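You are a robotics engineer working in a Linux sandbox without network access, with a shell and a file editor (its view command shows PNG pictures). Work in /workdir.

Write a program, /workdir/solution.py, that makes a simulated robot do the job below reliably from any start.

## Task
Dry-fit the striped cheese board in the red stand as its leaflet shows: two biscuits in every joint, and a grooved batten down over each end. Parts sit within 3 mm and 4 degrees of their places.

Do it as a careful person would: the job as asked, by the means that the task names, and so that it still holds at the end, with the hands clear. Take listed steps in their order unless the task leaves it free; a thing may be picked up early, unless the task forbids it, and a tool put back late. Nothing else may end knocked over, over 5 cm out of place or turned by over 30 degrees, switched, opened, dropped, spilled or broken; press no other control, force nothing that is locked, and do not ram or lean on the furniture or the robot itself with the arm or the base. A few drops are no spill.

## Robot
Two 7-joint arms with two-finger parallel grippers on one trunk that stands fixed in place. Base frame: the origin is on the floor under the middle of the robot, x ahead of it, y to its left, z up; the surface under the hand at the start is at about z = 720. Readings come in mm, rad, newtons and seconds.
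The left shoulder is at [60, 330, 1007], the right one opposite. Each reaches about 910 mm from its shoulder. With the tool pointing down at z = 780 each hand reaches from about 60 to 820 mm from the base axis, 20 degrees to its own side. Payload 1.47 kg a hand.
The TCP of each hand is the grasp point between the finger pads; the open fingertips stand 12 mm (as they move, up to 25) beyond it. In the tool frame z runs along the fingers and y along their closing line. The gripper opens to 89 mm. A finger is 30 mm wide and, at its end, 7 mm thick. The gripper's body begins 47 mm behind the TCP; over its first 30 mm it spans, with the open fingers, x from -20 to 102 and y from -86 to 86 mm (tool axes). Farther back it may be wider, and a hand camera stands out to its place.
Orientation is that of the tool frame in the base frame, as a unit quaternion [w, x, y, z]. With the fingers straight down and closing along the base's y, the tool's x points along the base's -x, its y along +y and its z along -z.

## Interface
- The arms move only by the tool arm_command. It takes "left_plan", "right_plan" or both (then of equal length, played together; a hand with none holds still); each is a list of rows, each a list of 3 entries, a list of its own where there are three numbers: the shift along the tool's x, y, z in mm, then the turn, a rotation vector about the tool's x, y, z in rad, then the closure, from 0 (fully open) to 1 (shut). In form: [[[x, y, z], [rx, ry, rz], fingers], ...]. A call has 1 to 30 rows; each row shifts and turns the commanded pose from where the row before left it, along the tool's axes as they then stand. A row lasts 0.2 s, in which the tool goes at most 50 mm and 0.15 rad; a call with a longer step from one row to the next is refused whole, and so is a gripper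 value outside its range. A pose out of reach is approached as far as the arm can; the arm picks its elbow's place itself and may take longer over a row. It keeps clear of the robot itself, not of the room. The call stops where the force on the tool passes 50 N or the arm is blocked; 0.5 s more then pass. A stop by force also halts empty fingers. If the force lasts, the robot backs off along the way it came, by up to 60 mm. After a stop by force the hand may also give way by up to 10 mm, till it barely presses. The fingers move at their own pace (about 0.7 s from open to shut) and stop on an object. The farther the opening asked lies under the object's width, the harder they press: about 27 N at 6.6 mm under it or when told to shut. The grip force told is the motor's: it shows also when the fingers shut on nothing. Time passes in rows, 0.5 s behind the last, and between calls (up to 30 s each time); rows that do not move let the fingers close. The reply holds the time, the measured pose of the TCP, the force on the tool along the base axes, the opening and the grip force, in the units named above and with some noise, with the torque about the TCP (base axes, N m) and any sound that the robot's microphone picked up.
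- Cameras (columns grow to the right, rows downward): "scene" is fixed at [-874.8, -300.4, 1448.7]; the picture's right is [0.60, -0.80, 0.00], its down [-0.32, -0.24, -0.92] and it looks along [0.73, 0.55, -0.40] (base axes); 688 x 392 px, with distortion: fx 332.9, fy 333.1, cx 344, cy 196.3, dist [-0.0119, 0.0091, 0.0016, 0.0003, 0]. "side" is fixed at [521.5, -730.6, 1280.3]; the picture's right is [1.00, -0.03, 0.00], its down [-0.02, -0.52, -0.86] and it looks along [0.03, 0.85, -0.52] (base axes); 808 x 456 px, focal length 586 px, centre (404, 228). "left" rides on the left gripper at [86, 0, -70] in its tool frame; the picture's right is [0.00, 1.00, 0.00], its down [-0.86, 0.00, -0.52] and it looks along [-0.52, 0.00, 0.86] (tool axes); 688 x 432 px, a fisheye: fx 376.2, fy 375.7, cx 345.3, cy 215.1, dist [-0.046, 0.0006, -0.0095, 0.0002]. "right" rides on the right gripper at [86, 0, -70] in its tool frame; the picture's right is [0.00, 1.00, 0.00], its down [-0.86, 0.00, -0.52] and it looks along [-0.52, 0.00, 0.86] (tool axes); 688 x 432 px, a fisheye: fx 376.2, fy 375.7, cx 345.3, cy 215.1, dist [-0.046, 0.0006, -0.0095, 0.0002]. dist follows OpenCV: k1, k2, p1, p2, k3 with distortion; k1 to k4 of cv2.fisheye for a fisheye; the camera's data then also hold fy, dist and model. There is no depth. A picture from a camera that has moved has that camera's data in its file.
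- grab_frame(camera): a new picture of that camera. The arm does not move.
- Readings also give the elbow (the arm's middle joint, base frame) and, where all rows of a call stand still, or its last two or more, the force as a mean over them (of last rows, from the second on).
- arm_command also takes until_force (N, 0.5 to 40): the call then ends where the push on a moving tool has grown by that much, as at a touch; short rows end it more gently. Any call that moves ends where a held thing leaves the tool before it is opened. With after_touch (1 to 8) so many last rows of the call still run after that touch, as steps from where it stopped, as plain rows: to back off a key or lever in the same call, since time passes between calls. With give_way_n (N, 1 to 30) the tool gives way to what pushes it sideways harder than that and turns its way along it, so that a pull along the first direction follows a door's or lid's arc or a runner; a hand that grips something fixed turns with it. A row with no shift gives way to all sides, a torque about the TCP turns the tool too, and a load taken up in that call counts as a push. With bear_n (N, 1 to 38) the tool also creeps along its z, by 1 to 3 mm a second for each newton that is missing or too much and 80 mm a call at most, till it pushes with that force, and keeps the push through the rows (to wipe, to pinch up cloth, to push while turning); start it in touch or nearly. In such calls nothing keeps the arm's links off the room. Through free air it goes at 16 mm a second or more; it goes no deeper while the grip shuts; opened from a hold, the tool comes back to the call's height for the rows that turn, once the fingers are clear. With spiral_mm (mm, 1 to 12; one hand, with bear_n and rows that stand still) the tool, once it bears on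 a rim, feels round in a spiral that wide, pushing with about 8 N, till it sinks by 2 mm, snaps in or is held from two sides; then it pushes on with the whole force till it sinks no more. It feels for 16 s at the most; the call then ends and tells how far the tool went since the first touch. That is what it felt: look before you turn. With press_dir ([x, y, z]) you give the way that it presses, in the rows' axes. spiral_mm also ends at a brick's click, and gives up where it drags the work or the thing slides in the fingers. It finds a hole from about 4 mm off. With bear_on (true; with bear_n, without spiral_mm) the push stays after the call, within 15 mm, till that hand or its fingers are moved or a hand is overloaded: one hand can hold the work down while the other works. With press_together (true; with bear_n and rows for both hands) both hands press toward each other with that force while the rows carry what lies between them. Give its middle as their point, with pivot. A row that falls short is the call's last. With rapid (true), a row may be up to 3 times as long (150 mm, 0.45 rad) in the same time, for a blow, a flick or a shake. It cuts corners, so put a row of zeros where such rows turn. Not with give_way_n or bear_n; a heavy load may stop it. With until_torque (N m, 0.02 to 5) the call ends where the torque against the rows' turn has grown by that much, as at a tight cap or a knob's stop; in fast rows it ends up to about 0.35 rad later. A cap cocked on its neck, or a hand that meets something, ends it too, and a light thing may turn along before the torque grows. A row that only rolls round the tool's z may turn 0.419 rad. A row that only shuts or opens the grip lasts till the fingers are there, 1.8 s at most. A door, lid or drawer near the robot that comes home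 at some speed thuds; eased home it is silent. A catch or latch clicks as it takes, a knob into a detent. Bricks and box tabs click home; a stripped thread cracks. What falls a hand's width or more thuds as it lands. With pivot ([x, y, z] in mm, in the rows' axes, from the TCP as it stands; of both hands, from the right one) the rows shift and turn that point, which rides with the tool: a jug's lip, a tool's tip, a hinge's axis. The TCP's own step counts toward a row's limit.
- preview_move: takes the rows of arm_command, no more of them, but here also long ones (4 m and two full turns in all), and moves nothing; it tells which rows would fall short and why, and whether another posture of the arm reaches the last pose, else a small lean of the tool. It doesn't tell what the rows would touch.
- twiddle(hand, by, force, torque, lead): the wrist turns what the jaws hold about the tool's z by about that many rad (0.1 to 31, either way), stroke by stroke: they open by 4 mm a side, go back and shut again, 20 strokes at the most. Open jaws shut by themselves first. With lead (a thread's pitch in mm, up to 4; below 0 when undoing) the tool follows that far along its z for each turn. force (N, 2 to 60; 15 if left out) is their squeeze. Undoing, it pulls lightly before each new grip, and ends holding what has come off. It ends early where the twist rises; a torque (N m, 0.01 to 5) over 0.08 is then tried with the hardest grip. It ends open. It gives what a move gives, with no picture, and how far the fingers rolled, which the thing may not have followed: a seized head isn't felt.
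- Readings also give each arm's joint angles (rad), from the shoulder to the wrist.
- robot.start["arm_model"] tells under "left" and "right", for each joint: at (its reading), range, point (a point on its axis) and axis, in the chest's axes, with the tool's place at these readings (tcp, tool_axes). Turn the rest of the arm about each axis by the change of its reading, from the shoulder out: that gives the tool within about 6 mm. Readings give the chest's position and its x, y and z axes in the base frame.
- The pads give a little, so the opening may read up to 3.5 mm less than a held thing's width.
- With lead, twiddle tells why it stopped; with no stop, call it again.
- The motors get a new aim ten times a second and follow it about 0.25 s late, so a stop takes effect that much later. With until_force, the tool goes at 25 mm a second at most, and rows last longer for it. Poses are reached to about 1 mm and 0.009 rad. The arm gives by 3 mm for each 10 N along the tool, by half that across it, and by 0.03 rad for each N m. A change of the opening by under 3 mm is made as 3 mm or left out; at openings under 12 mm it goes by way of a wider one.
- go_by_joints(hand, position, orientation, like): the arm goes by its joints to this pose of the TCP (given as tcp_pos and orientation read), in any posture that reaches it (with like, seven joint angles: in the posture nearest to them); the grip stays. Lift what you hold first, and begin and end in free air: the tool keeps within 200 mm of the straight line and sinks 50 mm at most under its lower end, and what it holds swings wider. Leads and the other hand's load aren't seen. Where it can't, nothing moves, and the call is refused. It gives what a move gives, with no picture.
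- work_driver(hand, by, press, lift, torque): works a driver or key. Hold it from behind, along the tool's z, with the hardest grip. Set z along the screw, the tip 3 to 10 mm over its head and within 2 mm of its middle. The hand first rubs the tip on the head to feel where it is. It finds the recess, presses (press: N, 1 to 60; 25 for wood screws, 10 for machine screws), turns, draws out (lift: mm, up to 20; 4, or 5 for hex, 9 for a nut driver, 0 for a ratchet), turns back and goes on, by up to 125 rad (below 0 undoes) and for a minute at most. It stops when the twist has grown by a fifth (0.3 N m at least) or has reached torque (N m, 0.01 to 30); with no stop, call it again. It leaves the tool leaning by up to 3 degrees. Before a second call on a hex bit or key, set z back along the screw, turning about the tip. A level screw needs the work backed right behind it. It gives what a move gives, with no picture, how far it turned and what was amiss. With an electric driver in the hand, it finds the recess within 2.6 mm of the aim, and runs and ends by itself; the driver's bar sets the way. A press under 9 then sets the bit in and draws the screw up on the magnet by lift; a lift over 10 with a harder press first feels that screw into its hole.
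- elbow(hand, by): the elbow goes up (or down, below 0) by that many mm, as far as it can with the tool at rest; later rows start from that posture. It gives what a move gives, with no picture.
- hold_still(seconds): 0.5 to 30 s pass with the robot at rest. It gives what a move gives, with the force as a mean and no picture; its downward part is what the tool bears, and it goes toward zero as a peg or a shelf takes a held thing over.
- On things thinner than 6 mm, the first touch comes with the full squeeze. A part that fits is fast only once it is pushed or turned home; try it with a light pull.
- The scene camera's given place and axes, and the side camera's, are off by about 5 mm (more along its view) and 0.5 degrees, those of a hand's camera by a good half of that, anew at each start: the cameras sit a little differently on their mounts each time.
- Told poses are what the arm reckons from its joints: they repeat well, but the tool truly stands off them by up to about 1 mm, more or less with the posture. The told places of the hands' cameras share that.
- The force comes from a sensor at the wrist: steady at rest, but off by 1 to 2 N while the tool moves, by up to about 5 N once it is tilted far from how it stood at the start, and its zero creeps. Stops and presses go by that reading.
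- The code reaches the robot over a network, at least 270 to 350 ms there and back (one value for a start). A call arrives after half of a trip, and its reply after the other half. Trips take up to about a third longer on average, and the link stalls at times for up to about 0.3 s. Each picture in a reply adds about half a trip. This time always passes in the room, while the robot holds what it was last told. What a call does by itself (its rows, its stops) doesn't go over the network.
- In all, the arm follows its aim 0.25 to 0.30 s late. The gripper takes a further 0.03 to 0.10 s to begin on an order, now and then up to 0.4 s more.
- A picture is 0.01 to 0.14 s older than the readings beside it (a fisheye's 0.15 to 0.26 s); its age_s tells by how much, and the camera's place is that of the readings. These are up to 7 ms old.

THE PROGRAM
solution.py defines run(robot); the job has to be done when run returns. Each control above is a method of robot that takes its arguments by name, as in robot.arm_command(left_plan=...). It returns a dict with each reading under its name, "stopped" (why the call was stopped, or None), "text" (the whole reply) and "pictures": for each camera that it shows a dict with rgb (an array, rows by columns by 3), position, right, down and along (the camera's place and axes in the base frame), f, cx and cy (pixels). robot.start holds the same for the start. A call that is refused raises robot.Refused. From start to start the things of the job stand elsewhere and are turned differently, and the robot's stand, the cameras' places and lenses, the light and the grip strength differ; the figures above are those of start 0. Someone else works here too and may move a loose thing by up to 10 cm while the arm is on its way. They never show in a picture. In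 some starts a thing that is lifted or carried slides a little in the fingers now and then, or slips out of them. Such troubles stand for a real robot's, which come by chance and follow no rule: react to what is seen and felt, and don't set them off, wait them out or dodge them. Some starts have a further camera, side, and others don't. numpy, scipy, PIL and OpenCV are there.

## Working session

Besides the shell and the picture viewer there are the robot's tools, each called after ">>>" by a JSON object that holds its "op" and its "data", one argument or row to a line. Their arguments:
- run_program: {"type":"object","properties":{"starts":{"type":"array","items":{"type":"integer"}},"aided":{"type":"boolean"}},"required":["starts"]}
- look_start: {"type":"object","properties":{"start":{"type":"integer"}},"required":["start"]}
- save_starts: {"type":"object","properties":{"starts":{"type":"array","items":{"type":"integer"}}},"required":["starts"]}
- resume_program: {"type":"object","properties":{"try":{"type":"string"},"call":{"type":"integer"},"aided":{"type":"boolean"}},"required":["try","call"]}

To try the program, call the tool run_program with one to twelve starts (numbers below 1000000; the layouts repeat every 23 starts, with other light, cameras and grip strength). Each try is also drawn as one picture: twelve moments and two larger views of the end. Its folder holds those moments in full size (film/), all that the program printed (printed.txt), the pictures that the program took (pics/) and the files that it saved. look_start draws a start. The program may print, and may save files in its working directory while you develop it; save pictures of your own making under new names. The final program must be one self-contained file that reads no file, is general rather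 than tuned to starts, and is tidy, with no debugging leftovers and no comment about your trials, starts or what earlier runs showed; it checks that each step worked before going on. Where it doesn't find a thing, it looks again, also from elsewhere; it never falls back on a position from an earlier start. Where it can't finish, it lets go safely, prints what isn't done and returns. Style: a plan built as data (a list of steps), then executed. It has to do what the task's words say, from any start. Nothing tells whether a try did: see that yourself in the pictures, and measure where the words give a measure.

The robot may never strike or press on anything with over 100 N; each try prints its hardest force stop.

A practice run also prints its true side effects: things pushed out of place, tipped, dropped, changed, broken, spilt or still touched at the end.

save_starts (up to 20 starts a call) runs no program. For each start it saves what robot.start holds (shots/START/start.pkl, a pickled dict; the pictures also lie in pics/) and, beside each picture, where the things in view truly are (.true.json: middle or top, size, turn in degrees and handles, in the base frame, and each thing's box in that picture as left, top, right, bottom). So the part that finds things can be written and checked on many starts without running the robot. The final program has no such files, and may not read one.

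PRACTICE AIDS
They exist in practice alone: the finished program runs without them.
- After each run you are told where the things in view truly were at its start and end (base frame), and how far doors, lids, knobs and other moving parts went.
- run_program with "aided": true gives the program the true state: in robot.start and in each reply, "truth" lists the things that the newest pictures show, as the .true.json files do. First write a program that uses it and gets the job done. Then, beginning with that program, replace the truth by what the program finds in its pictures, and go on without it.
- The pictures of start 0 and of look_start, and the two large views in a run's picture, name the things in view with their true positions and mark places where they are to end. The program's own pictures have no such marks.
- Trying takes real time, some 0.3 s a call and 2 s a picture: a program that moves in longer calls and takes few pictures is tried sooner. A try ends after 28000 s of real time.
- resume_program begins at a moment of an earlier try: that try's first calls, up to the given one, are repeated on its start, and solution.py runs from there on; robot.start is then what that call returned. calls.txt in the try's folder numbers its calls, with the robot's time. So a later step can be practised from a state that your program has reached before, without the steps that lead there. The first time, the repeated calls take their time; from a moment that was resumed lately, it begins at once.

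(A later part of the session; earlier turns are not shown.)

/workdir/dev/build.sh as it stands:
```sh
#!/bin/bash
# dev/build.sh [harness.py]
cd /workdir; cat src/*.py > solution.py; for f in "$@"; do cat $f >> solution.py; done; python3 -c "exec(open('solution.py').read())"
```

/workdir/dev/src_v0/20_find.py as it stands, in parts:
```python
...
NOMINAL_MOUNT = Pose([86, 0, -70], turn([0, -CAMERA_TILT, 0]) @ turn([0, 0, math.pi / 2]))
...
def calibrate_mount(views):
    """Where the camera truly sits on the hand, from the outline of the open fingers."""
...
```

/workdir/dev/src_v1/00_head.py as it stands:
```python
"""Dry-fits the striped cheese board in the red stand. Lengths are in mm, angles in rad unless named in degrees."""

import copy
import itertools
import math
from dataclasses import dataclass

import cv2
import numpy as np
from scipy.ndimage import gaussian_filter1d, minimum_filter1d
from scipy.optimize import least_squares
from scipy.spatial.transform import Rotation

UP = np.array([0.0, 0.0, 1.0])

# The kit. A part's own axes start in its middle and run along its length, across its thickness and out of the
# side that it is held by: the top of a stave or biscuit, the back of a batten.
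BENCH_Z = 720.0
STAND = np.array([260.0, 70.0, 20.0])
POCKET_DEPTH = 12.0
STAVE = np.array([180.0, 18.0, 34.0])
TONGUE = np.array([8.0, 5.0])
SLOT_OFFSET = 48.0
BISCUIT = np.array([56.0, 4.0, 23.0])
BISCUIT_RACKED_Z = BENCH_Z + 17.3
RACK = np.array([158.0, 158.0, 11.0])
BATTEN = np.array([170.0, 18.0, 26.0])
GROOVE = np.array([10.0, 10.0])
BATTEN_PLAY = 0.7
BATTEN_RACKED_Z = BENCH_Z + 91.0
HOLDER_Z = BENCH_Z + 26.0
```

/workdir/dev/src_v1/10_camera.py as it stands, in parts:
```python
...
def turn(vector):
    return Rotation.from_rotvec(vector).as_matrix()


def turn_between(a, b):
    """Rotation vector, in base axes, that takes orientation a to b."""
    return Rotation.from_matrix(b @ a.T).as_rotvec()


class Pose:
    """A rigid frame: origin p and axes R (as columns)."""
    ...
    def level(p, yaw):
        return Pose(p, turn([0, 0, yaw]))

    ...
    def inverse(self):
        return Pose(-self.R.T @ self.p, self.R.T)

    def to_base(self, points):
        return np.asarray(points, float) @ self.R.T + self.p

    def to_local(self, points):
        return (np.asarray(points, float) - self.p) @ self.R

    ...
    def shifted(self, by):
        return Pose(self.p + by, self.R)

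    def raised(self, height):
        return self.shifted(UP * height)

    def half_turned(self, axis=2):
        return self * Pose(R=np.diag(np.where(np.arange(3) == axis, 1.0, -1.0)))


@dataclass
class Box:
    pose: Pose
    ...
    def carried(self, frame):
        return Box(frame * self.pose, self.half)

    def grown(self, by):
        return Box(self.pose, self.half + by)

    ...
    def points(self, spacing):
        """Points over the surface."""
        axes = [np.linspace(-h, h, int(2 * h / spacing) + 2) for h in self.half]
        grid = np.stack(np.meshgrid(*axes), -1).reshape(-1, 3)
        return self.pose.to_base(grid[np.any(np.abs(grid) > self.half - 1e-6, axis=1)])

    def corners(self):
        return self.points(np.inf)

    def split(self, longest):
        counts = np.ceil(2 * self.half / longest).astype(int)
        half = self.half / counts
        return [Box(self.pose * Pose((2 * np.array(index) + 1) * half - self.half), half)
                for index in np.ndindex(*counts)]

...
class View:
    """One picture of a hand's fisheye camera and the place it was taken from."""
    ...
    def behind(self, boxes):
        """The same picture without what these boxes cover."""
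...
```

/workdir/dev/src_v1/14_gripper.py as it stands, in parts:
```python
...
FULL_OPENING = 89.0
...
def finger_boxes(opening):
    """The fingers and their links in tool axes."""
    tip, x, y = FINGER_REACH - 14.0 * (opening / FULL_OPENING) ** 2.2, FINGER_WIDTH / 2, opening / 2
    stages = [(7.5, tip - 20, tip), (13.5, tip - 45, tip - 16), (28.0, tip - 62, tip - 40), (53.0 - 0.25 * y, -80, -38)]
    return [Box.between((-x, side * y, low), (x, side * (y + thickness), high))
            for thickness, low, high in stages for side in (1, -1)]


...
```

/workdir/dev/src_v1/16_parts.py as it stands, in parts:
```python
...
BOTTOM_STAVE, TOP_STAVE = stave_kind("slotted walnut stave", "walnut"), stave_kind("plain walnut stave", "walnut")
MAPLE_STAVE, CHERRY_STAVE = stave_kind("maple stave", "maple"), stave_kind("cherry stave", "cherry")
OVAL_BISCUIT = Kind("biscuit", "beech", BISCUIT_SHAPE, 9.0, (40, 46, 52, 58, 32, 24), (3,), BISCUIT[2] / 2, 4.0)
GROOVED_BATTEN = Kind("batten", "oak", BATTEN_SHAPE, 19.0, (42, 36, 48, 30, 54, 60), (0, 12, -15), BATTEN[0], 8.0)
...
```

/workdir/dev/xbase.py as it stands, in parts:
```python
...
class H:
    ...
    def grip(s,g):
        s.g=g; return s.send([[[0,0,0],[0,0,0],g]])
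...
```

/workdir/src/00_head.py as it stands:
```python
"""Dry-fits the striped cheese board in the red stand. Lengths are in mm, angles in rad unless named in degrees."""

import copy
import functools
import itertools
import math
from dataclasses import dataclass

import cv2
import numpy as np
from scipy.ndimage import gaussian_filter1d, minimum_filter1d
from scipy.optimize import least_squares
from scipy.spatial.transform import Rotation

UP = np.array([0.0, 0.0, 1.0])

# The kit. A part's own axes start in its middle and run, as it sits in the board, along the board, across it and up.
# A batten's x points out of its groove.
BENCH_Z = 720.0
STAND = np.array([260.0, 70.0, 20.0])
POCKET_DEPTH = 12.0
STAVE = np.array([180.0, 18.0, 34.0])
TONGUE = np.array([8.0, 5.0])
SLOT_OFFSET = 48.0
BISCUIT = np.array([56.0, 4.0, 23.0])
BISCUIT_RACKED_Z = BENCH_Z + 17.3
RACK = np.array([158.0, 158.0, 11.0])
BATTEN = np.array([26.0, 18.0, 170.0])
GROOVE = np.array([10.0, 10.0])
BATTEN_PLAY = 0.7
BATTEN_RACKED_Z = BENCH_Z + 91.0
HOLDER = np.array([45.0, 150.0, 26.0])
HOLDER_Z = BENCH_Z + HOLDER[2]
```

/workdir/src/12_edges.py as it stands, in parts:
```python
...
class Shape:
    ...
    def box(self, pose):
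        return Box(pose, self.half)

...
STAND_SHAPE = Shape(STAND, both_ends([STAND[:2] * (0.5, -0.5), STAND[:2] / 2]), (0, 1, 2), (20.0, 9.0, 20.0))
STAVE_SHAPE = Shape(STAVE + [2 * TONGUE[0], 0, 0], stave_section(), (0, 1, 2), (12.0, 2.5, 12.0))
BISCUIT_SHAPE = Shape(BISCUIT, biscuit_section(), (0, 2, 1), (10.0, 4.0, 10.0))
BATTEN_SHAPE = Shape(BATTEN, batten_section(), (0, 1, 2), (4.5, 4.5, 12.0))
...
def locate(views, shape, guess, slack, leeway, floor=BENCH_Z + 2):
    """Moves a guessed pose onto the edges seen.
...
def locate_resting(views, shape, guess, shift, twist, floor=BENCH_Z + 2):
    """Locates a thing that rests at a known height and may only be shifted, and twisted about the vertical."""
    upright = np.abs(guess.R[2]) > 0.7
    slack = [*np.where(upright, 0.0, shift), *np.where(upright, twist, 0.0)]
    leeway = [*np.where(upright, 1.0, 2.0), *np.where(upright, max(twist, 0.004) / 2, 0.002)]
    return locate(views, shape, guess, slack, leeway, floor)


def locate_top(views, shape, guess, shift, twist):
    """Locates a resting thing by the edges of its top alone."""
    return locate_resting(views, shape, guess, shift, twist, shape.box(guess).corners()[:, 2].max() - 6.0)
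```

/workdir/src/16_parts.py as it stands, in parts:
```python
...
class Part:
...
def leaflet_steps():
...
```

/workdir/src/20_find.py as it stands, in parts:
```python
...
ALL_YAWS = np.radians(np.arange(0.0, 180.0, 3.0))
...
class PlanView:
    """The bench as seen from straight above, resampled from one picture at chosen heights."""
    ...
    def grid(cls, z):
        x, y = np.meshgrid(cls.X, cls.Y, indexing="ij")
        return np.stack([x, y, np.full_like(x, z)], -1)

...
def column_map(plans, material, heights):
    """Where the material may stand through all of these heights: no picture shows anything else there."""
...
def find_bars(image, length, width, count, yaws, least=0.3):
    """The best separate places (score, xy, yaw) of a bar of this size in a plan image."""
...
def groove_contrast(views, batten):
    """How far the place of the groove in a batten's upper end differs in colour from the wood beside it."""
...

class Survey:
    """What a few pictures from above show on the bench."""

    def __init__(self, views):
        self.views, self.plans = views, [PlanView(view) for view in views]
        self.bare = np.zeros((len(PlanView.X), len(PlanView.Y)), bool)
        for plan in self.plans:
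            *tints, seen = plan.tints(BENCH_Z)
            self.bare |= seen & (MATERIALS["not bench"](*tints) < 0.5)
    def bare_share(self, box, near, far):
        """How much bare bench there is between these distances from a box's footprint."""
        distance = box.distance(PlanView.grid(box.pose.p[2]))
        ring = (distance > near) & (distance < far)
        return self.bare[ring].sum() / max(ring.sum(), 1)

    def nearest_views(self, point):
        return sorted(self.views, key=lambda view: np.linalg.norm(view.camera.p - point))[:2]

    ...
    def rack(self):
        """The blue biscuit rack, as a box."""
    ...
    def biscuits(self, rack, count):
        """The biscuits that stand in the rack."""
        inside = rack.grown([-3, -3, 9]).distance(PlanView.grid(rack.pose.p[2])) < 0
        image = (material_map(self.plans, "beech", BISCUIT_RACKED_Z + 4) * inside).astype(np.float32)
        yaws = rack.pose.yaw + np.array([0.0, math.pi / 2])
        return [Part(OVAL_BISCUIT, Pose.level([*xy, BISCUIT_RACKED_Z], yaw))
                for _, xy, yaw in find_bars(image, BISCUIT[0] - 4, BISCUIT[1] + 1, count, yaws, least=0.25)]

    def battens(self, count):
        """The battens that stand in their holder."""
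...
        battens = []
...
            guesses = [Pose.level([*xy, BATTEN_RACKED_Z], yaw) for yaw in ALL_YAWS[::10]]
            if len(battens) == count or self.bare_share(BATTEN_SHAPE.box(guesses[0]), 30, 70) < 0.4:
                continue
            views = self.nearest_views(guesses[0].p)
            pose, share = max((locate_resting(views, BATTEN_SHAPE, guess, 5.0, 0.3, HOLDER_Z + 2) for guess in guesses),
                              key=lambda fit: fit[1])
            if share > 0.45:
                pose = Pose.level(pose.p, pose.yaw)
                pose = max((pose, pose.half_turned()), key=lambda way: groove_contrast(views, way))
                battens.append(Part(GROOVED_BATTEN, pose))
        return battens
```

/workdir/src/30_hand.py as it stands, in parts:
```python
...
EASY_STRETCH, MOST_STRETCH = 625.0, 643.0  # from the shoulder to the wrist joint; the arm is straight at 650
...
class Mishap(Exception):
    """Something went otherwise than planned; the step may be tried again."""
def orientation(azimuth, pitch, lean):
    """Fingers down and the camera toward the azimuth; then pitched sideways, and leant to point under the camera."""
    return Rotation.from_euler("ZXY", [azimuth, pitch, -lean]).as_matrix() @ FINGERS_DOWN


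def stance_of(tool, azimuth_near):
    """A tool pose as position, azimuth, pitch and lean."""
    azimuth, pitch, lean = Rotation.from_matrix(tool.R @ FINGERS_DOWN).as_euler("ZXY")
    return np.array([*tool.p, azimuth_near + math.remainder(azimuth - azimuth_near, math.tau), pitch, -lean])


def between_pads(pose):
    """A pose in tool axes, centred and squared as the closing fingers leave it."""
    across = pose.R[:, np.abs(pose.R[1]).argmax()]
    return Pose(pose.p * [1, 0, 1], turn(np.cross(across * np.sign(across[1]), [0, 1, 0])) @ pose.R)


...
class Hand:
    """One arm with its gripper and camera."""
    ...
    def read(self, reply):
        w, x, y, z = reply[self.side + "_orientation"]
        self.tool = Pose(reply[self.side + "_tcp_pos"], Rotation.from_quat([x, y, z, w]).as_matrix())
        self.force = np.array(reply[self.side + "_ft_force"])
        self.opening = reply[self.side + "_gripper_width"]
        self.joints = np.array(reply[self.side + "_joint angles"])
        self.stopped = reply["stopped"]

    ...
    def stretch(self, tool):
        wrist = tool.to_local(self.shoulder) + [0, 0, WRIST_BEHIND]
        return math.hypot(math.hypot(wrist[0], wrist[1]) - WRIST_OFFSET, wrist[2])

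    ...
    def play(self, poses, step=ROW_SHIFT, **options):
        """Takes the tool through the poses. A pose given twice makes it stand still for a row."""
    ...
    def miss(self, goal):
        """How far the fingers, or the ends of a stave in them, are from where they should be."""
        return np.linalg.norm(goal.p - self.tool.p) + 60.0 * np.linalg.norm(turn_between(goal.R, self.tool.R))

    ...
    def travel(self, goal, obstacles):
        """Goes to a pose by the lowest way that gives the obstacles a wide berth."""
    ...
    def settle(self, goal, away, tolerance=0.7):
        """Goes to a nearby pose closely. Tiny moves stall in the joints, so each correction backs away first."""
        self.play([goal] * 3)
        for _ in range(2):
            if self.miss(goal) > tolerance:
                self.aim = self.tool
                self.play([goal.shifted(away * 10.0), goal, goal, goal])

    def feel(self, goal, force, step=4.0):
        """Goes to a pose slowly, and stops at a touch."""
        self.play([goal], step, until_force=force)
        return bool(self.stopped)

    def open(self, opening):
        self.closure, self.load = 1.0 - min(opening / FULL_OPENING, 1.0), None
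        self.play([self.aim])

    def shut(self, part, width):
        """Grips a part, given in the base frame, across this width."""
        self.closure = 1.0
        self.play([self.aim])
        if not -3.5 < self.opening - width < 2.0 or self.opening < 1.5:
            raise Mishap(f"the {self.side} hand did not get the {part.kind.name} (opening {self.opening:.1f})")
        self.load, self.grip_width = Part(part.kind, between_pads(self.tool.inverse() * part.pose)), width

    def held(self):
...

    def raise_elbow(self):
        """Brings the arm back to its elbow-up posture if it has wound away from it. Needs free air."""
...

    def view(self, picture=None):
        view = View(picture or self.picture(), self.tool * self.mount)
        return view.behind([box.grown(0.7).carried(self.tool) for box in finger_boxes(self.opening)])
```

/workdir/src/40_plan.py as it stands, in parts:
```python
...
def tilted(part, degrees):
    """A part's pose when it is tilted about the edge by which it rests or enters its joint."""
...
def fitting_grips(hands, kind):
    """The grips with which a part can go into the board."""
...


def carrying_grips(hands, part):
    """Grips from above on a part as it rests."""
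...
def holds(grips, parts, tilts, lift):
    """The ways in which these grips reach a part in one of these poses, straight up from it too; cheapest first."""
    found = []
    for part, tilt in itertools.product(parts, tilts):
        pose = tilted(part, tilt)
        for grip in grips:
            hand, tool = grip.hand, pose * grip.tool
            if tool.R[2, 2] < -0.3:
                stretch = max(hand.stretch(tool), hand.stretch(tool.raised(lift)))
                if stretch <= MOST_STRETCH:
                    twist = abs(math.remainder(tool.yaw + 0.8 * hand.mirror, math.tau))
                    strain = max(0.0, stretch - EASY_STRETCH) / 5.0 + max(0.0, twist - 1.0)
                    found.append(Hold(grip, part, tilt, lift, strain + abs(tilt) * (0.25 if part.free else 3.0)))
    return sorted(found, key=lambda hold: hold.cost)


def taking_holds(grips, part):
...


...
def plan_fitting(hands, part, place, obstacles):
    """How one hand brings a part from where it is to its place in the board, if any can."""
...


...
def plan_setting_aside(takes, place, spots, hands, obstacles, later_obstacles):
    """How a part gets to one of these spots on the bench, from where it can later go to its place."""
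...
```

View /workdir/pics/a.png

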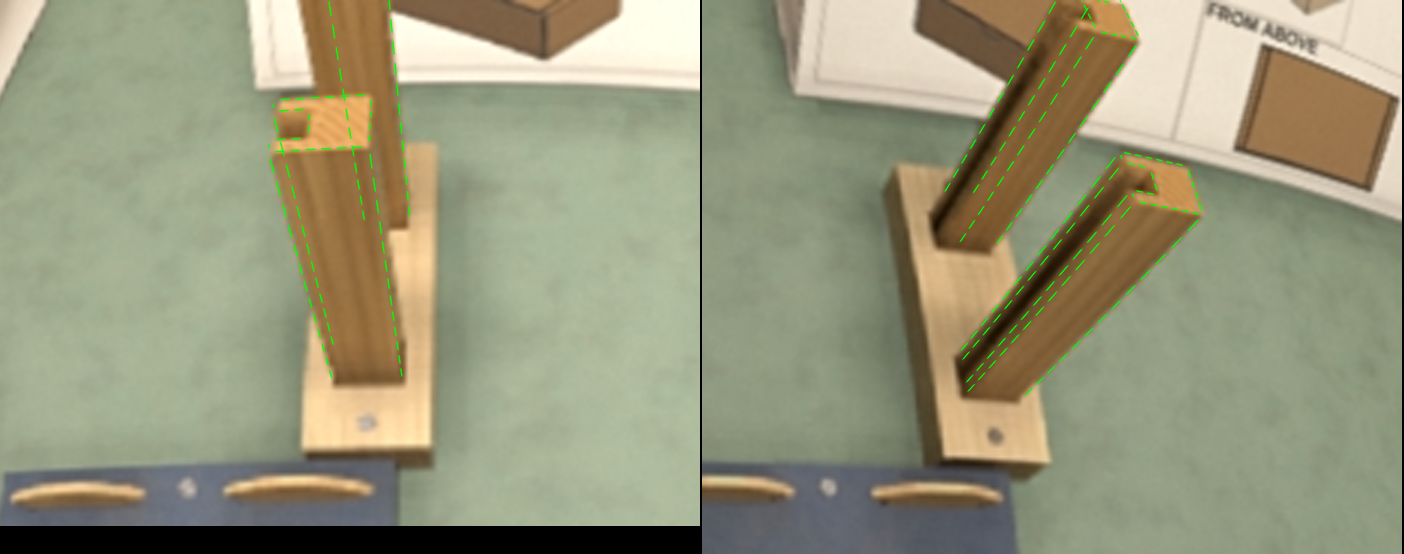

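```bash
cd /workdir && python3 - <<'EOF'
def sub(f,a,b):
    s=open(f).read(); assert a in s,(f,a); open(f,'w').write(s.replace(a,b))
s=open('src/20_find.py').read()
i=s.index('    def battens(self, count):')
s=s[:i]+'''    def battens(self, count):
        """The battens that stand in their holder."""
        image = column_map(self.plans, "oak", np.linspace(HOLDER_Z + 20, BATTEN_RACKED_Z + BATTEN[2] / 2 - 3, 5))
        battens = []
        for _, xy, _ in find_bars(image, *BATTEN[:2], 8, ALL_YAWS[::5], least=0.5):
            guess = Part(GROOVED_BATTEN, Pose([*xy, BATTEN_RACKED_Z]))
            if len(battens) < count and self.bare_share(guess.box, 30, 70) > 0.4:
                pose, share = locate_standing_batten(self.nearest_views(guess.pose.p), guess.pose.p, 3.0)
                if share > 0.45:
                    battens.append(Part(GROOVED_BATTEN, Pose.level(guess.pose.p, pose.yaw)))
        return battens


'''
open('src/20_find.py','w').write(s)
sub('src/20_find.py','''class Survey:''','''def locate_standing_batten(views, middle, shift):
    """Locates a batten that stands near a place, turned any way."""
    pose, share = max((locate_resting(views, BATTEN_SHAPE, Pose.level(middle, yaw), shift, 0.3, HOLDER_Z + 2)
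                       for yaw in ALL_YAWS[::10]), key=lambda fit: fit[1])
    return max((pose, pose.half_turned()), key=lambda way: groove_contrast(views, way)), share


class Survey:''')
s=open('src/12_edges.py').read().rstrip('\n')+'''


def locate_held(view, shape, expected):
    """Locates a gripped thing, which can only have slid or turned in the plane of the finger pads."""
    pose, share = locate([view], shape, expected, [3, 0, 0, 0, 0, 0], [2, 0.5, 0.3, 0.003, 0.003, 0.005])
    if share > 0.6 and abs(expected.to_local(pose.p)[0]) < 1.2:
        return expected, share
    return locate([view], shape, expected, [10, 0, 6, 0, 0.06, 0], [5, 0.5, 4, 0.003, 0.04, 0.005])


'''
open('src/12_edges.py','w').write(s)
EOF
cat > src/50_job.py <<'EOF'
# ---------------------------------------------------------------- the job

SURVEY_Y = {"left": (400.0, 170.0), "right": (-350.0, -120.0)}
SIDE_STEP = np.array([-45.0, 0.0, 0.0])  # toward the robot, to see past a held part
SEARCH = (0.0, 0.8, -0.8, 1.6, -1.6)  # across the board, where a part doesn't go in
BATTEN_STAND_OFF = 2.5
ATTEMPTS = 4


class Stuck(Exception):
    """The job cannot go on."""


def eased(hand, part):
    """The tool pose that brings the held part to this pose, tilted no more than the arm's reach asks for."""
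    tools = [tilted(part, tilt) * hand.load.pose.inverse() for tilt in EASED]
    return next((tool for tool in tools if hand.stretch(tool) <= MOST_STRETCH), min(tools, key=hand.stretch))


def looking_at(hand, R, point, distance):
    """The tool pose of this orientation from which the camera looks straight at a point."""
    camera = Pose(R=R) * hand.mount
    return Pose(point - camera.to_base([0, 0, distance]), R)


class Job:
    def __init__(self, robot):
        self.hands = [Hand(robot, side) for side in ("left", "right")]
        self.steps = leaflet_steps()
        self.stand, self.rack, self.fixtures, self.bare = None, None, [], None
        self.loose = []
        self.fitted = {}  # for each step done, its part as seen, in the stand's axes
        self.active = None

    # The scene

    def board(self):
        return [part.carried(self.stand) for part in self.fitted.values()]

    def obstacles(self, without=None):
        return self.fixtures + [part.box for part in self.loose + self.board() if part is not without]

    def use(self, hand):
        """Makes room for this hand."""
        if self.active not in (None, hand):
            self.rest(self.active)
        self.active = hand

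    def rest(self, hand):
        hand.travel(Pose([490, 420 * hand.mirror, 1030], orientation(0, 0, math.radians(31))), self.obstacles())
        hand.raise_elbow()

    def get_ready(self):
        for hand in self.hands:
            self.rest(hand)

    def survey(self):
        """Finds the stand and all loose parts."""
        views = []
        for hand in self.hands:
            self.use(hand)
            hand.open(FULL_OPENING)
            shots = []
            for y in SURVEY_Y[hand.side]:
                hand.travel(Pose([580, y, 1020], orientation(0, 0, math.radians(42))), self.obstacles())
                shots.append((hand.picture(), hand.tool))
            if hand.mount is NOMINAL_MOUNT:
                hand.mount, _ = calibrate_mount([picture for picture, _ in shots])
            views += [hand.view(*shot) for shot in shots]
        survey = Survey(views)
        if self.stand is None:
            self.stand, self.rack = survey.stand(), survey.rack()
            self.fixtures = [STAND_SHAPE.box(self.stand), self.rack]
        wanted = [step.part.kind for step in self.steps if step.name not in self.fitted]
        staves = survey.staves([kind for kind in wanted if kind.shape is STAVE_SHAPE], [part.box for part in self.board()])
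        battens = survey.battens(wanted.count(GROOVED_BATTEN))
        self.loose = staves + survey.biscuits(self.rack, wanted.count(OVAL_BISCUIT)) + battens
        if self.bare is None:
            self.fixtures += [Box(Pose([*part.pose.p[:2], BENCH_Z]), np.array([42.0, 25.0, HOLDER[2]])) for part in battens]
            self.bare = survey.bare.copy()
            for part in staves:
                self.bare |= part.box.distance(PlanView.grid(part.pose.p[2])) < 30

    def spots(self, kind):
        """Places on the bare bench where a part of this kind could stand."""
        room = distance_transform_edt(self.bare) * PlanView.PITCH
        for x, y, yaw in itertools.product(range(520, 700, 40), range(-300, 450, 50), np.radians(range(0, 360, 30))):
            spot = Part(kind, Pose.level([x, y, BENCH_Z + kind.shape.half[2]], yaw), free=True)
            cells = (spot.box.points(20.0)[:, :2] - PlanView.place(0, 0)) / PlanView.PITCH
            if map_coordinates(room, cells.T, order=0).min() > 15.0:
                yield spot

    # Taking a part

    def sight(self, view, part):
        """Where a resting part is in a close picture."""
        if part.kind is GROOVED_BATTEN:
            return locate_standing_batten([view], part.pose.p, 6.0)
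        floor = BENCH_Z + (2.0 if part.free else RACK[2] + 1.0)
        return locate_resting([view], part.kind.shape, part.pose, 7.0, 0.08, floor)

    def look_before_taking(self, hold):
        """Looks at the part from above its grip, and tells whether it is near enough to where it was thought to be."""
        hand, part = hold.grip.hand, hold.part
        self.use(hand)
        hand.open(hold.opening, wait=False)
        top = part.pose.p + UP * (part.box.corners()[:, 2].max() - part.pose.p[2])
        distance = 205.0 if part.kind.shape is STAVE_SHAPE else 165.0
        hand.travel(looking_at(hand, hold.tool.R, top, distance), self.obstacles())
        pose, share = self.sight(hand.view(), part)
        if share < 0.5:
            raise Mishap(f"the {part.kind.name} is not where it was seen")
        turned, part.pose = np.linalg.norm(turn_between(part.pose.R, pose.R)), squared(pose, part.pose.p[2])
        return turned < 0.15

    def take(self, hold):
        hand, part = hold.grip.hand, hold.part
        pose = tilted(part, hold.tilt)
        above = hold.tool.shifted(Rotation.from_rotvec(turn_between(part.pose.R, pose.R)).apply(UP) * (hold.grip.depth + 8.0))
        hand.travel(above, self.obstacles())
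        if hand.feel(hold.tool, 5.0):
            hand.play([above])
            raise Mishap(f"the {hand.side} hand met something on its way down to the {part.kind.name}")
        hand.shut(Part(part.kind, pose), hold.grip.width)
        self.loose.remove(part)
        hand.play([hand.aim.raised(hold.lift)], 12.0)

    def fetch(self, part, plan):
        """Plans a transfer of a part, looks at the part, plans again if need be, and takes it."""
        for _ in range(3):
            transfer = plan()
            if transfer is None:
                return None
            if self.look_before_taking(transfer.take):
                self.take(transfer.take)
                return transfer
        raise Mishap(f"the looks at the {part.kind.name} disagree")

    def let_go(self, hand, depth):
        hand.open(hand.grip_width + 2 * FINGER_ROOM)
        hand.play([hand.aim.raised(depth + 12.0)], 20.0)

    # Setting a part aside

    def obstacles_at(self, step, without):
        """What will be in the way when it is this step's turn."""
        earlier = self.steps[:self.steps.index(step)]
        due = {other.part.kind for other in earlier} - {other.part.kind for other in self.steps[len(earlier):]}
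        return (self.fixtures + [other.part.carried(self.stand).box for other in earlier]
                + [part.box for part in self.loose if part is not without and part.kind not in due])

    def set_aside(self, part, step):
        """Stands a part on the bench where it can be taken up for its step."""
        def plan():
            grips = fitting_grips(self.hands, part.kind) + carrying_grips(self.hands, part)
            return plan_setting_aside(taking_holds(grips, part), step.part.carried(self.stand), self.spots(part.kind),
                                      self.hands, self.obstacles(part), self.obstacles_at(step, part))

        transfer = self.fetch(part, plan)
        if transfer is None:
            raise Stuck(f"no hand can move the {part.kind.name}")
        hand, spot = transfer.put.grip.hand, transfer.put.part
        tool = spot.pose * hand.load.pose.inverse()
        hand.travel(tool.raised(15.0), self.obstacles())
        hand.feel(tool.raised(-6.0), 3.0, 2.0)
        moved = Part(part.kind, squared(hand.held().pose, spot.pose.p[2]), free=True)
        self.loose.append(moved)
        self.let_go(hand, transfer.put.grip.depth)
        return moved

    def stave_steps(self):
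        """Each loose stave with the step that it is meant for: of two alike, the harder one to get goes first."""
        pairs, left = [], sorted(self.loose, key=lambda part: -part.pose.p[0])
        for step in self.steps:
            part = next((part for part in left if part.kind is step.part.kind), None)
            if step.name not in self.fitted and part and part.kind.shape is STAVE_SHAPE:
                pairs.append((part, step))
                left.remove(part)
        return pairs

    def bring_out_staves(self):
        """Moves the staves that the rising board would shut in."""
        for part, step in self.stave_steps()[1:]:
            if not plan_fitting(self.hands, part, step.part.carried(self.stand), self.obstacles_at(step, part)):
                self.set_aside(part, step)

    # Fitting a part

    def stand_in(self, view):
        """The stand's pose as this picture shows it, going by the topmost stave once there is one."""
        staves = [part for part in self.fitted.values() if part.kind.shape is STAVE_SHAPE]
        shape, place = (STAVE_SHAPE, staves[-1].pose) if staves else (STAND_SHAPE, Pose())
        pose, share = locate_top([view], shape, self.stand * place, 6.0, 0.025)
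        if share < 0.4:
            raise Mishap("the board is not to be seen clearly")
        return squared(pose, (self.stand * place).p[2]) * place.inverse()

    def take_aim(self, hand, place):
        """Looks at the held part and the board together. Returns the place, given in the stand's axes, as seen."""
        kind = place.kind
        beside = UP * 55.0 if kind is OVAL_BISCUIT else SIDE_STEP + UP * (kind.travel + 14.0)
        hand.travel((self.stand * place.pose).shifted(beside) * hand.load.pose.inverse(), self.obstacles())
        view = hand.view()
        pose, share = locate_held(view, kind.shape, hand.held().pose)
        if share > 0.5:
            hand.load.pose = between_pads(hand.tool.inverse() * pose)
        return place.carried(self.stand_in(view.behind([hand.held().box.grown(1.5)])))

    def lower(self, hand, goal, start, end, force):
        """Lowers the held part, feeling its way, between two heights over a pose. Returns the height it got to."""
        hand.settle(eased(hand, Part(goal.kind, goal.pose.raised(start))), UP)
        hand.feel(eased(hand, Part(goal.kind, goal.pose.raised(end))), force, 2.0 if start - end < 30 else 5.0)
        return hand.held().pose.p[2] - goal.pose.p[2]

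    def seat(self, hand, goal):
        """Puts the held part into its joint, trying a little to either side if it doesn't go in."""
        kind = goal.kind
        for across in SEARCH:
            aim = Part(kind, goal.pose * Pose([0, across, 0]))
            start = kind.travel + 4.0
            if kind is GROOVED_BATTEN:
                stand_off, end = Part(kind, aim.pose * Pose([-BATTEN_STAND_OFF, 0, 0])), POCKET_DEPTH + 4.0
                if self.lower(hand, stand_off, start, end, kind.push) > end + 3.0:
                    continue
                start = end
            if self.lower(hand, aim, start, -6.0, kind.push) < 4.0:
                return
        raise Mishap(f"the {kind.name} does not go in")

    def check(self, hand, step, goal):
        """Looks at a part that has been put in, and notes where it sits."""
        kind = goal.kind
        top = goal.pose.raised(kind.shape.half[2]).p
        tool = looking_at(hand, hand.aim.R, top, 215.0 if kind.shape is STAVE_SHAPE else 170.0)
        hand.travel(tool.shifted(SIDE_STEP * (kind is OVAL_BISCUIT)), self.obstacles() + [goal.box])
        view = hand.view()
        if kind.shape is STAVE_SHAPE:
            stand, _ = locate_top([view.behind([part.box for part in self.board() + [goal]])], STAND_SHAPE, self.stand, 6.0, 0.025)
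        else:
            stand = self.stand_in(view.behind([goal.box]))
        floor = top[2] - (kind.travel - 1.0 if kind is OVAL_BISCUIT else 6.0)
        pose, share = locate_resting([view], kind.shape, stand * step.part.pose, 5.0, 0.03, floor)
        offset = stand.to_local(pose.p) - step.part.pose.p
        self.fitted[step.name] = Part(kind, step.part.pose.shifted(offset * [1, 0, 0]))
        return offset, share

    def fit(self, step):
        """Fetches a part for this step, puts it in and checks it."""
        kind = step.part.kind
        place = step.part.carried(self.stand)
        parts = [part for part in self.loose if part.kind is kind]
        parts.sort(key=lambda part: part.pose.p[0] * (1 if kind is GROOVED_BATTEN else -1))
        if not parts:
            raise Mishap(f"no {kind.name} is to be seen")
        transfer = None
        for part in parts:
            transfer = transfer or self.fetch(part, lambda: plan_fitting(self.hands, part, place, self.obstacles(part)))
        if transfer is None:
            part = self.set_aside(parts[0], step)
            transfer = self.fetch(part, lambda: plan_fitting(self.hands, part, place, self.obstacles(part)))
        if transfer is None:
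            raise Mishap(f"no hand can fit the {kind.name}")
        hand = transfer.put.grip.hand
        goal = self.take_aim(hand, transfer.put.part.carried(self.stand.inverse()))
        self.seat(hand, goal)
        self.let_go(hand, transfer.put.grip.depth)
        self.check(hand, step, goal)


def run(robot):
    job = Job(robot)
    plan = [("bring the hands to the bench", job.get_ready),
            ("find the parts", job.survey),
            ("bring out the staves behind the stand", job.bring_out_staves),
            *[(f"fit {step.name}", functools.partial(job.fit, step)) for step in job.steps],
            ("take the hands away", job.get_ready)]
    for name, action in plan:
        try:
            action()
        except (Mishap, Stuck) as trouble:
            print(f"Not done: {name}: {trouble}")
            return
EOF
python3 - <<'EOF'
def sub(f,a,b):
    f='/workdir/'+f; s=open(f).read(); assert a in s,(f,a); open(f,'w').write(s.replace(a,b))
sub('src/00_head.py','from scipy.ndimage import gaussian_filter1d, minimum_filter1d','from scipy.ndimage import distance_transform_edt, gaussian_filter1d, map_coordinates, minimum_filter1d')
sub('src/10_camera.py','''@dataclass
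class Box:''','''def squared(pose, z):
    """A pose brought to this height, with the axis that is nearest to the vertical set upright."""
    axis = pose.R[:, np.abs(pose.R[2]).argmax()]
    return Pose([*pose.p[:2], z], turn(np.cross(axis * np.sign(axis[2]), UP)) @ pose.R)


@dataclass
class Box:''')
sub('src/30_hand.py','''    def view(self, picture=None):
        view = View(picture or self.picture(), self.tool * self.mount)
        return view.behind([box.grown(0.7).carried(self.tool) for box in finger_boxes(self.opening)])
''','''    def view(self, picture=None, tool=None):
        """A new view, or that of a picture taken earlier from this tool pose."""
        picture, tool = picture or self.picture(), tool or self.tool
        return View(picture, tool * self.mount).behind([box.grown(0.7).carried(tool) for box in finger_boxes(self.opening)])
''')
sub('src/30_hand.py','''    def open(self, opening):
        self.closure, self.load = 1.0 - min(opening / FULL_OPENING, 1.0), None
        self.play([self.aim])
''','''    def open(self, opening, wait=True):
        """Sets the opening, now or during the next move."""
        self.closure, self.load = 1.0 - min(opening / FULL_OPENING, 1.0), None
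        if wait and abs(self.opening - opening) > 2.0:
            self.play([self.aim])
''')
EOF
cat > dev/t11.py <<'EOF'
# offline plan simulation
exec(open('/workdir/dev/env.py').read())
KINDS={k.name:k for k in(BOTTOM_STAVE,TOP_STAVE,MAPLE_STAVE,CHERRY_STAVE,OVAL_BISCUIT,GROOVED_BATTEN)}
class FR:
    start=pickle.load(open('/workdir/shots/0/start.pkl','rb'))
def desc(h):
    st=stance_of(h.tool,0); g=h.grip
    return '%s az%d pi%d le%d t%d s%d'%(g.hand.side[0],*np.degrees(st[3:]).round(),h.tilt,max(g.hand.stretch(h.tool),g.hand.stretch(h.tool.raised(h.lift))))
def mk(s):
    d=pickle.load(open(f'/workdir/dev/lay{s}.pkl','rb')); j=Job(FR)
    j.stand=Pose(*d['stand']); j.rack=Box(Pose(*d['rack']),RACK/2); j.fixtures=[STAND_SHAPE.box(j.stand),j.rack]
    j.loose=[Part(KINDS[n],Pose(p,R),f) for n,p,R,f in d['parts']]
    j.fixtures+=[Box(Pose([*p.pose.p[:2], BENCH_Z]), np.array([42.0, 25.0, HOLDER[2]])) for p in j.loose if p.kind is GROOVED_BATTEN]
    j.bare=d['bare'].copy()
    for p in j.loose:
        if p.free: j.bare|=p.box.distance(PlanView.grid(p.pose.p[2]))<30
    return j
def sim(s,verbose):
    j=mk(s); out=[]
    def aside(part,step):
        t=time.time(); grips=fitting_grips(j.hands,part.kind)+carrying_grips(j.hands,part)
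        T=plan_setting_aside(taking_holds(grips,part),step.part.carried(j.stand),j.spots(part.kind),j.hands,j.obstacles(part),j.obstacles_at(step,part))
        if T is None: print('  CANNOT park',part.kind.name,part.pose.p); return
        print('  park',part.kind.name,part.pose.p[:2].round(),'->',T.put.part.pose.p[:2],round(np.degrees(T.put.part.pose.yaw)),'|',desc(T.take),'|',desc(T.put),'c%.1f %.1fs'%(T.cost,time.time()-t))
        j.loose.remove(part); j.loose.append(T.put.part); return T.put.part
    print('layout',s,j.stand.p[:2].round())
    for part,step in j.stave_steps()[1:]:
        if not plan_fitting(j.hands,part,step.part.carried(j.stand),j.obstacles_at(step,part)): aside(part,step)
    for step in j.steps:
        t=time.time(); k=step.part.kind; place=step.part.carried(j.stand)
        parts=sorted([p for p in j.loose if p.kind is k],key=lambda p:p.pose.p[0]*(1 if k is GROOVED_BATTEN else -1)); T=None
        for n,part in enumerate(parts):
            T=plan_fitting(j.hands,part,place,j.obstacles(part))
            if T: break
        if not T:
            part=aside(parts[0],step); T=part and plan_fitting(j.hands,part,place,j.obstacles(part))
        if not T: print('  FAIL',step.name); part=part or parts[0]
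        elif verbose or T.cost>6 or n: print('  ',step.name[:16],n,part.pose.p[:2].round(),desc(T.take),'|',desc(T.put),'al %d c%.1f %.1fs'%(T.take.grip.tool.to_base([0,0,24.5])[0],T.cost,time.time()-t))
        j.loose.remove(part); j.fitted[step.name]=step.part
if __name__=='__main__':
    for s in sys.argv[2:]: sim(int(s),int(sys.argv[1]))
EOF
python3 dev/t9.py 0 1 3 5 10 11 13 14 15 17 18 19 20 | cut -d'|' -f3 | sort | uniq -c; python3 dev/t11.py 1 0 3
```

```text
      1  726,-308,0; 798,-310,0 5s
      1  728,-308,0; 802,-312,0 6s
      1  730,-310,0; 798,-310,0 5s
      1  730,-312,0; 798,-310,0 5s
      2  730,-312,0; 798,-310,0 6s
      4  730,-312,0; 798,-312,0 6s
      1  730,-312,0; 800,-310,0 6s
      1  780,-310,0; 850,-310,0 6s
      1  798,-310,0; 730,-310,0 6s
layout 0 [726.  50.]
   stave 1, the slo 0 [646. 319.] l az-1 pi0 le38 t0 s371 | l az-90 pi0 le38 t0 s601 al 0 c0.0 0.1s
   left biscuit of  0 [ 680. -234.] r az-90 pi0 le46 t0 s613 | r az90 pi0 le46 t0 s634 al 3 c4.3 0.0s
   right biscuit of 0 [ 680. -146.] l az-90 pi0 le40 t0 s621 | l az-90 pi0 le40 t0 s609 al 3 c0.0 0.0s
   stave 2, the map 0 [686. 269.] l az0 pi0 le38 t0 s413 | l az-90 pi0 le38 t0 s600 al 0 c0.0 0.1s
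   left biscuit of  0 [ 636. -234.] l az-90 pi0 le46 t0 s622 | l az-90 pi0 le46 t0 s591 al 3 c1.0 0.0s
   right biscuit of 0 [ 636. -146.] l az-90 pi0 le40 t0 s583 | l az-90 pi0 le40 t0 s609 al 3 c0.0 0.0s
   stave 3, the che 0 [625. 190.] r az21 pi0 le38 t0 s559 | r az90 pi0 le38 t0 s624 al 0 c0.0 0.1s
   left biscuit of  0 [ 592. -234.] l az-90 pi0 le40 t0 s595 | l az-90 pi0 le40 t0 s595 al 3 c0.0 0.0s
   right biscuit of 0 [ 592. -146.] l az-90 pi0 le40 t0 s545 | l az-90 pi0 le40 t0 s610 al 3 c0.0 0.0s
   stave 4, the map 0 [659. 430.] l az-1 pi0 le38 t0 s394 | l az-90 pi0 le38 t0 s604 al 0 c0.0 0.1s
   left biscuit of  0 [ 548. -234.] l az-90 pi0 le40 t0 s561 | l az-90 pi0 le40 t0 s599 al 3 c0.0 0.0s
   right biscuit of 0 [ 548. -146.] l az-90 pi0 le40 t0 s508 | l az-90 pi0 le40 t0 s614 al 3 c0.0 0.0s
   stave 5, the pla 0 [690. 370.] l az1 pi0 le38 t0 s415 | l az-90 pi0 le38 t0 s608 al 0 c0.0 0.1s
   right batten 0 [ 730. -262.] r az91 pi0 le42 t0 s616 | r az90 pi0 le42 t0 s634 al -2 c2.0 0.0s
  park batten [ 798. -262.] -> [520.   0.] -120 | r az-4 pi0 le25 t0 s572 | r az150 pi0 le25 t0 s573 c0.8 0.6s
   left batten 0 [520.   0.] l az-120 pi0 le42 t0 s510 | l az-90 pi0 le42 t0 s631 al -2 c1.7 0.6s
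layout 3 [ 724. -101.]
   stave 1, the slo 0 [619.   8.] r az41 pi0 le38 t0 s438 | r az90 pi0 le38 t0 s592 al 0 c0.0 0.1s
   left biscuit of  0 [ 680. -384.] r az-90 pi0 le52 t0 s570 | r az90 pi0 le52 t0 s594 al 3 c3.4 0.0s
   right biscuit of 0 [ 680. -296.] r az-90 pi0 le40 t0 s579 | r az90 pi0 le40 t0 s588 al 3 c1.4 0.0s
   stave 2, the map 0 [715. 159.] r az3 pi0 le38 t0 s622 | r az90 pi0 le38 t0 s590 al 0 c0.0 0.1s
   left biscuit of  0 [ 636. -294.] r az90 pi0 le40 t0 s518 | r az90 pi0 le40 t0 s596 al -3 c0.0 0.0s
   right biscuit of 0 [ 636. -382.] r az90 pi0 le40 t0 s545 | r az90 pi0 le40 t0 s588 al -3 c0.0 0.0s
   stave 3, the che 0 [808. -43.] l az-94 pi22 le50 t-22 s640 | l az-90 pi0 le50 t0 s622 al 15 c11.9 0.2s
   left biscuit of  0 [ 592. -382.] r az90 pi0 le40 t0 s504 | r az90 pi0 le40 t0 s598 al -3 c0.0 0.0s
   right biscuit of 0 [ 592. -294.] r az90 pi0 le40 t0 s475 | r az90 pi0 le40 t0 s590 al -3 c0.0 0.0s
   stave 4, the map 0 [704. 111.] r az-4 pi0 le38 t0 s593 | r az90 pi0 le38 t0 s595 al 0 c0.0 0.1s
   left biscuit of  0 [ 548. -382.] r az90 pi0 le40 t0 s464 | r az90 pi0 le40 t0 s602 al -3 c0.0 0.0s
   right biscuit of 0 [ 548. -296.] r az90 pi0 le40 t0 s433 | r az90 pi0 le40 t0 s594 al -3 c0.0 0.0s
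   stave 5, the pla 0 [745. 222.] l az4 pi0 le56 t0 s459 | l az-90 pi0 le56 t0 s623 al 0 c3.0 0.1s
   right batten 0 [ 726. -408.] r az89 pi0 le42 t0 s642 | r az90 pi0 le42 t0 s624 al -2 c5.4 0.0s
  park batten [ 798. -410.] -> [ 520. -150.] -120 | r az-1 pi0 le25 t0 s573 | r az150 pi0 le25 t0 s529 c0.8 0.6s
   left batten 0 [ 520. -150.] l az-120 pi0 le54 t0 s565 | l az-90 pi0 le54 t0 s623 al -2 c3.3 0.7s
```

```bash
cd /workdir && python3 - <<'EOF'
def sub(f,a,b):
    f='/workdir/'+f; s=open(f).read(); assert a in s,(f,a); open(f,'w').write(s.replace(a,b))
sub('src/40_plan.py','''                    strain = max(0.0, stretch - EASY_STRETCH) / 5.0 + max(0.0, twist - 1.0)
''','''                    across = -hand.mirror * tool.p[1] / 200.0
                    strain = max(0.0, stretch - EASY_STRETCH) / 5.0 + max(0.0, twist - 1.0) + max(0.0, across)
''')
EOF
cat > dev/h.py <<'EOF'


# ======== dev harness: logging only
import pickle as _pk, time as _time, traceback as _tb
np.set_printoptions(precision=1,suppress=True,linewidth=200)
_LOG=None; _N={'call':0,'pic':0,'t':0.0,'img':0}; _FITS=[]
def _log(*a):
    print('%4d %6.1f'%(_N['call'],_N['t']),*a,file=_LOG,flush=True)
def _d(pose,ref):
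    d=ref.inverse()*pose; return 'd%s r%s'%(d.p,(1000*Rotation.from_matrix(d.R).as_rotvec()).round())
class _Robot:
    def __init__(s,r): s._r=r; s.start=r.start; s.Refused=r.Refused
    def __getattr__(s,name):
        f=getattr(s._r,name)
        def g(**k):
            d=f(**k); _N['call']+=1; _N['t']=d.get('time_s',_N['t'])
            if name=='grab_frame':
                _N['pic']=_N['call']
            if d.get('stopped') or 'ound' in d['text'] : _log('   !',name,{a:b for a,b in k.items() if 'plan' not in a},d.get('stopped'),[l for l in d['text'].split('\n') if 'ound' in l])
            return d
        return g
def _wrap(obj,name,after=None,before=None):
    f=obj[name] if isinstance(obj,dict) else getattr(obj,name)
    def g(*a,**k):
        if before: before(*a,**k)
        try: r=f(*a,**k)
        except (Mishap,Stuck) as e:
            if not getattr(e,'seen',0): _log('   MISHAP in',name,e); e.seen=1
            raise
        if after: after(r,*a,**k)
        return r
    if isinstance(obj,dict): obj[name]=g
    else: setattr(obj,name,g)
_SH={id(STAND_SHAPE):'stand',id(STAVE_SHAPE):'stave',id(BISCUIT_SHAPE):'biscuit',id(BATTEN_SHAPE):'batten'}
def _after_locate(r,views,shape,guess,slack,leeway,floor=BENCH_Z+2):
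    if _N.get('quiet'): return
    v=views[0]
    _log('      fit',_SH[id(shape)],'pic',getattr(v,'n',None),_d(r[0],guess),'q%.2f'%r[1])
    _FITS.append(dict(n=getattr(v,'n',None),cam=(v.camera.p,v.camera.R),hidden=np.packbits(v.hidden>0.5),shape=_SH[id(shape)],guess=(guess.p,guess.R),pose=(r[0].p,r[0].R),q=r[1],slack=slack,leeway=leeway,floor=floor))
_wrap(globals(),'locate',_after_locate)
def _tag(r,h,*a,**k): r.n=_N['pic']
_wrap(Hand,'view',_tag)
def _st(t):
    s=stance_of(t,0); return '%s az%d pi%d le%d'%(s[:3],*np.degrees(s[3:]).round())
_wrap(Hand,'travel',lambda r,h,goal,*a,**k:_log('    travel',h.side,_st(h.tool),'miss %.1f'%h.miss(h.aim),'q',h.joints))
_wrap(Hand,'settle',lambda r,h,goal,*a,**k:_log('    settle',h.tool.p-goal.p,'miss %.1f'%h.miss(goal),'f',h.force))
_wrap(Hand,'feel',lambda r,h,goal,*a,**k:_log('    feel',r,h.tool.p-goal.p,'f',h.force,'w',h.opening))
_wrap(Hand,'shut',lambda r,h,*a,**k:_log('    shut w',h.opening,'f',h.force,'err',h.tool.p-h.aim.p))
_wrap(Hand,'play')
_wrap(Job,'lower',lambda r,*a,**k:_log('   lower -> %.1f'%r))
_wrap(Job,'check',lambda r,*a,**k:_log('   check',r))
_wrap(Job,'take_aim',lambda r,j,h,place:_log('   aim',_d(r.pose,j.stand*place.pose)))
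_wrap(Job,'fit',None,lambda j,step:_log('STEP',step.name))
_wrap(Job,'set_aside',None,lambda j,part,step:_log('ASIDE',part.kind.name,part.pose.p))
_wrap(Job,'take',None,lambda j,hold:_log('  take',hold.part.kind.name,hold.part.pose.p,'yaw %.1f'%np.degrees(hold.part.pose.yaw),hold.grip.hand.side,'tilt',hold.tilt))
def _sv(r,j):
    _N['quiet']=0; _log('SURVEY stand',j.stand.p,'%.1f'%np.degrees(j.stand.yaw),[(p.kind.name[:3],p.pose.p.round().tolist(),round(np.degrees(p.pose.yaw))) for p in j.loose])
_wrap(Job,'survey',_sv,lambda j:_N.update(quiet=1))
_run=run
def run(robot):
    global _LOG
    _LOG=open('log.txt','w')
    try: _run(_Robot(robot))
    except Exception: _log(_tb.format_exc()); print(_tb.format_exc()[-600:])
    print('calls',_N['call'],'t',_N['t'])
    _pk.dump(_FITS,open('fits.pkl','wb'))
EOF
python3 dev/t11.py 0 1 5 10 11 13 14 15 17 18 19 20; dev/build.sh dev/h.py
```

```text
layout 1 [725. -49.]
  park batten [ 798. -360.] -> [520.   0.] -150 | r az0 pi0 le25 t0 s569 | r az120 pi0 le25 t0 s513 c0.3 0.7s
layout 5 [724.  47.]
  park batten [ 798. -260.] -> [520.   0.] -120 | r az-3 pi0 le25 t0 s573 | r az150 pi0 le25 t0 s573 c0.8 0.6s
layout 10 [725.   1.]
  park cherry stave [820.  41.] -> [520. 150.] 90 | r az64 pi0 le50 t0 s627 | r az90 pi0 le50 t0 s468 c4.2 1.0s
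  park batten [ 800. -310.] -> [520.   0.] -120 | r az-1 pi0 le25 t0 s570 | r az150 pi0 le25 t0 s573 c0.8 0.6s
layout 11 [ 725. -100.]
   right batten 0 [ 728. -408.] r az90 pi0 le36 t0 s642 | r az90 pi0 le36 t0 s631 al -2 c7.8 0.0s
  park batten [ 802. -412.] -> [520.   0.] -120 | r az-1 pi0 le25 t0 s577 | r az150 pi0 le25 t0 s573 c0.8 0.7s
layout 13 [725.  50.]
   stave 3, the che 0 [818. 164.] l az-105 pi22 le38 t-22 s640 | l az-90 pi0 le38 t0 s603 al -15 c10.9 0.1s
  park batten [ 798. -262.] -> [520.   0.] -120 | r az-2 pi0 le25 t0 s572 | r az150 pi0 le25 t0 s573 c0.8 0.6s
layout 14 [725.   1.]
  park batten [ 798. -310.] -> [520.   0.] -120 | r az-1 pi0 le25 t0 s568 | r az150 pi0 le25 t0 s573 c0.8 0.6s
layout 15 [724. 101.]
  park cherry stave [826. 110.] -> [520. 200.] 90 | l az-88 pi15 le38 t-15 s631 | l az-90 pi0 le38 t0 s388 c5.0 0.8s
  park batten [ 798. -210.] -> [520.  50.] -150 | r az-1 pi0 le25 t0 s579 | r az120 pi0 le25 t0 s534 c0.5 0.6s
layout 17 [725.  52.]
  park batten [ 798. -262.] -> [520.   0.] -150 | r az-2 pi0 le25 t0 s572 | r az120 pi0 le25 t0 s513 c0.3 0.6s
layout 18 [724.   0.]
  park batten [ 798. -310.] -> [520.   0.] -150 | r az8 pi0 le25 t0 s569 | r az120 pi0 le25 t0 s513 c0.3 0.6s
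layout 19 [776.   1.]
   stave 1, the slo 0 [751. 256.] l az-1 pi0 le50 t0 s447 | l az-90 pi4 le50 t-4 s640 al 15 c18.1 0.1s
   left biscuit of  2 [ 688. -194.] l az-90 pi0 le52 t0 s639 | l az-90 pi2 le52 t2 s640 al 3 c14.9 0.1s
   right biscuit of 1 [ 730. -282.] r az-90 pi0 le40 t0 s631 | r az90 pi-2 le40 t-2 s641 al 3 c12.0 0.1s
   stave 2, the map 0 [712. 192.] l az-16 pi0 le50 t0 s434 | l az-90 pi3 le50 t-3 s642 al 0 c14.6 0.1s
   left biscuit of  3 [ 644. -196.] l az-90 pi0 le46 t0 s608 | l az-90 pi1 le46 t1 s642 al 3 c8.4 0.1s
   right biscuit of 1 [ 688. -282.] r az90 pi0 le46 t0 s572 | r az90 pi-1 le46 t1 s641 al -3 c7.3 0.1s
   stave 3, the che 0 [620. -33.] r az46 pi0 le50 t0 s394 | r az90 pi-2 le50 t-2 s641 al -15 c12.3 0.1s
   left biscuit of  2 [ 600. -194.] l az-90 pi0 le58 t0 s561 | l az-90 pi0 le58 t0 s642 al 3 c7.4 0.1s
   right biscuit of 1 [ 644. -282.] r az90 pi0 le58 t0 s545 | r az90 pi0 le58 t0 s641 al -3 c6.3 0.1s
   stave 4, the map 0 [697. 369.] l az9 pi0 le56 t0 s380 | l az-90 pi1 le56 t1 s641 al -30 c12.3 0.1s
   left biscuit of  1 [ 600. -282.] l az-90 pi0 le58 t0 s611 | l az-90 pi0 le58 t0 s642 al 3 c7.9 0.1s
  CANNOT park biscuit [ 730.  -194.   737.3]
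  FAIL right biscuit of joint 4
   stave 5, the pla 0 [650. 303.] l az3 pi0 le56 t0 s337 | l az-90 pi1 le56 t1 s642 al -30 c12.6 0.1s
   right batten 0 [ 780. -310.] r az79 pi0 le68 t0 s635 | r az88 pi0 le68 t-2 s641 al -2 c18.3 0.0s
  park batten [ 850. -310.] -> [600.   0.] 30 | r az0 pi0 le25 t0 s619 | r az-60 pi0 le25 t0 s591 c0.9 0.3s
   left batten 0 [600.   0.] l az30 pi0 le68 t0 s485 | l az-88 pi0 le68 t2 s642 al -2 c16.9 0.3s
layout 20 [725.  52.]
  park batten [ 798. -262.] -> [520.   0.] -120 | r az-1 pi0 le25 t0 s572 | r az150 pi0 le25 t0 s573 c0.8 0.6s
```

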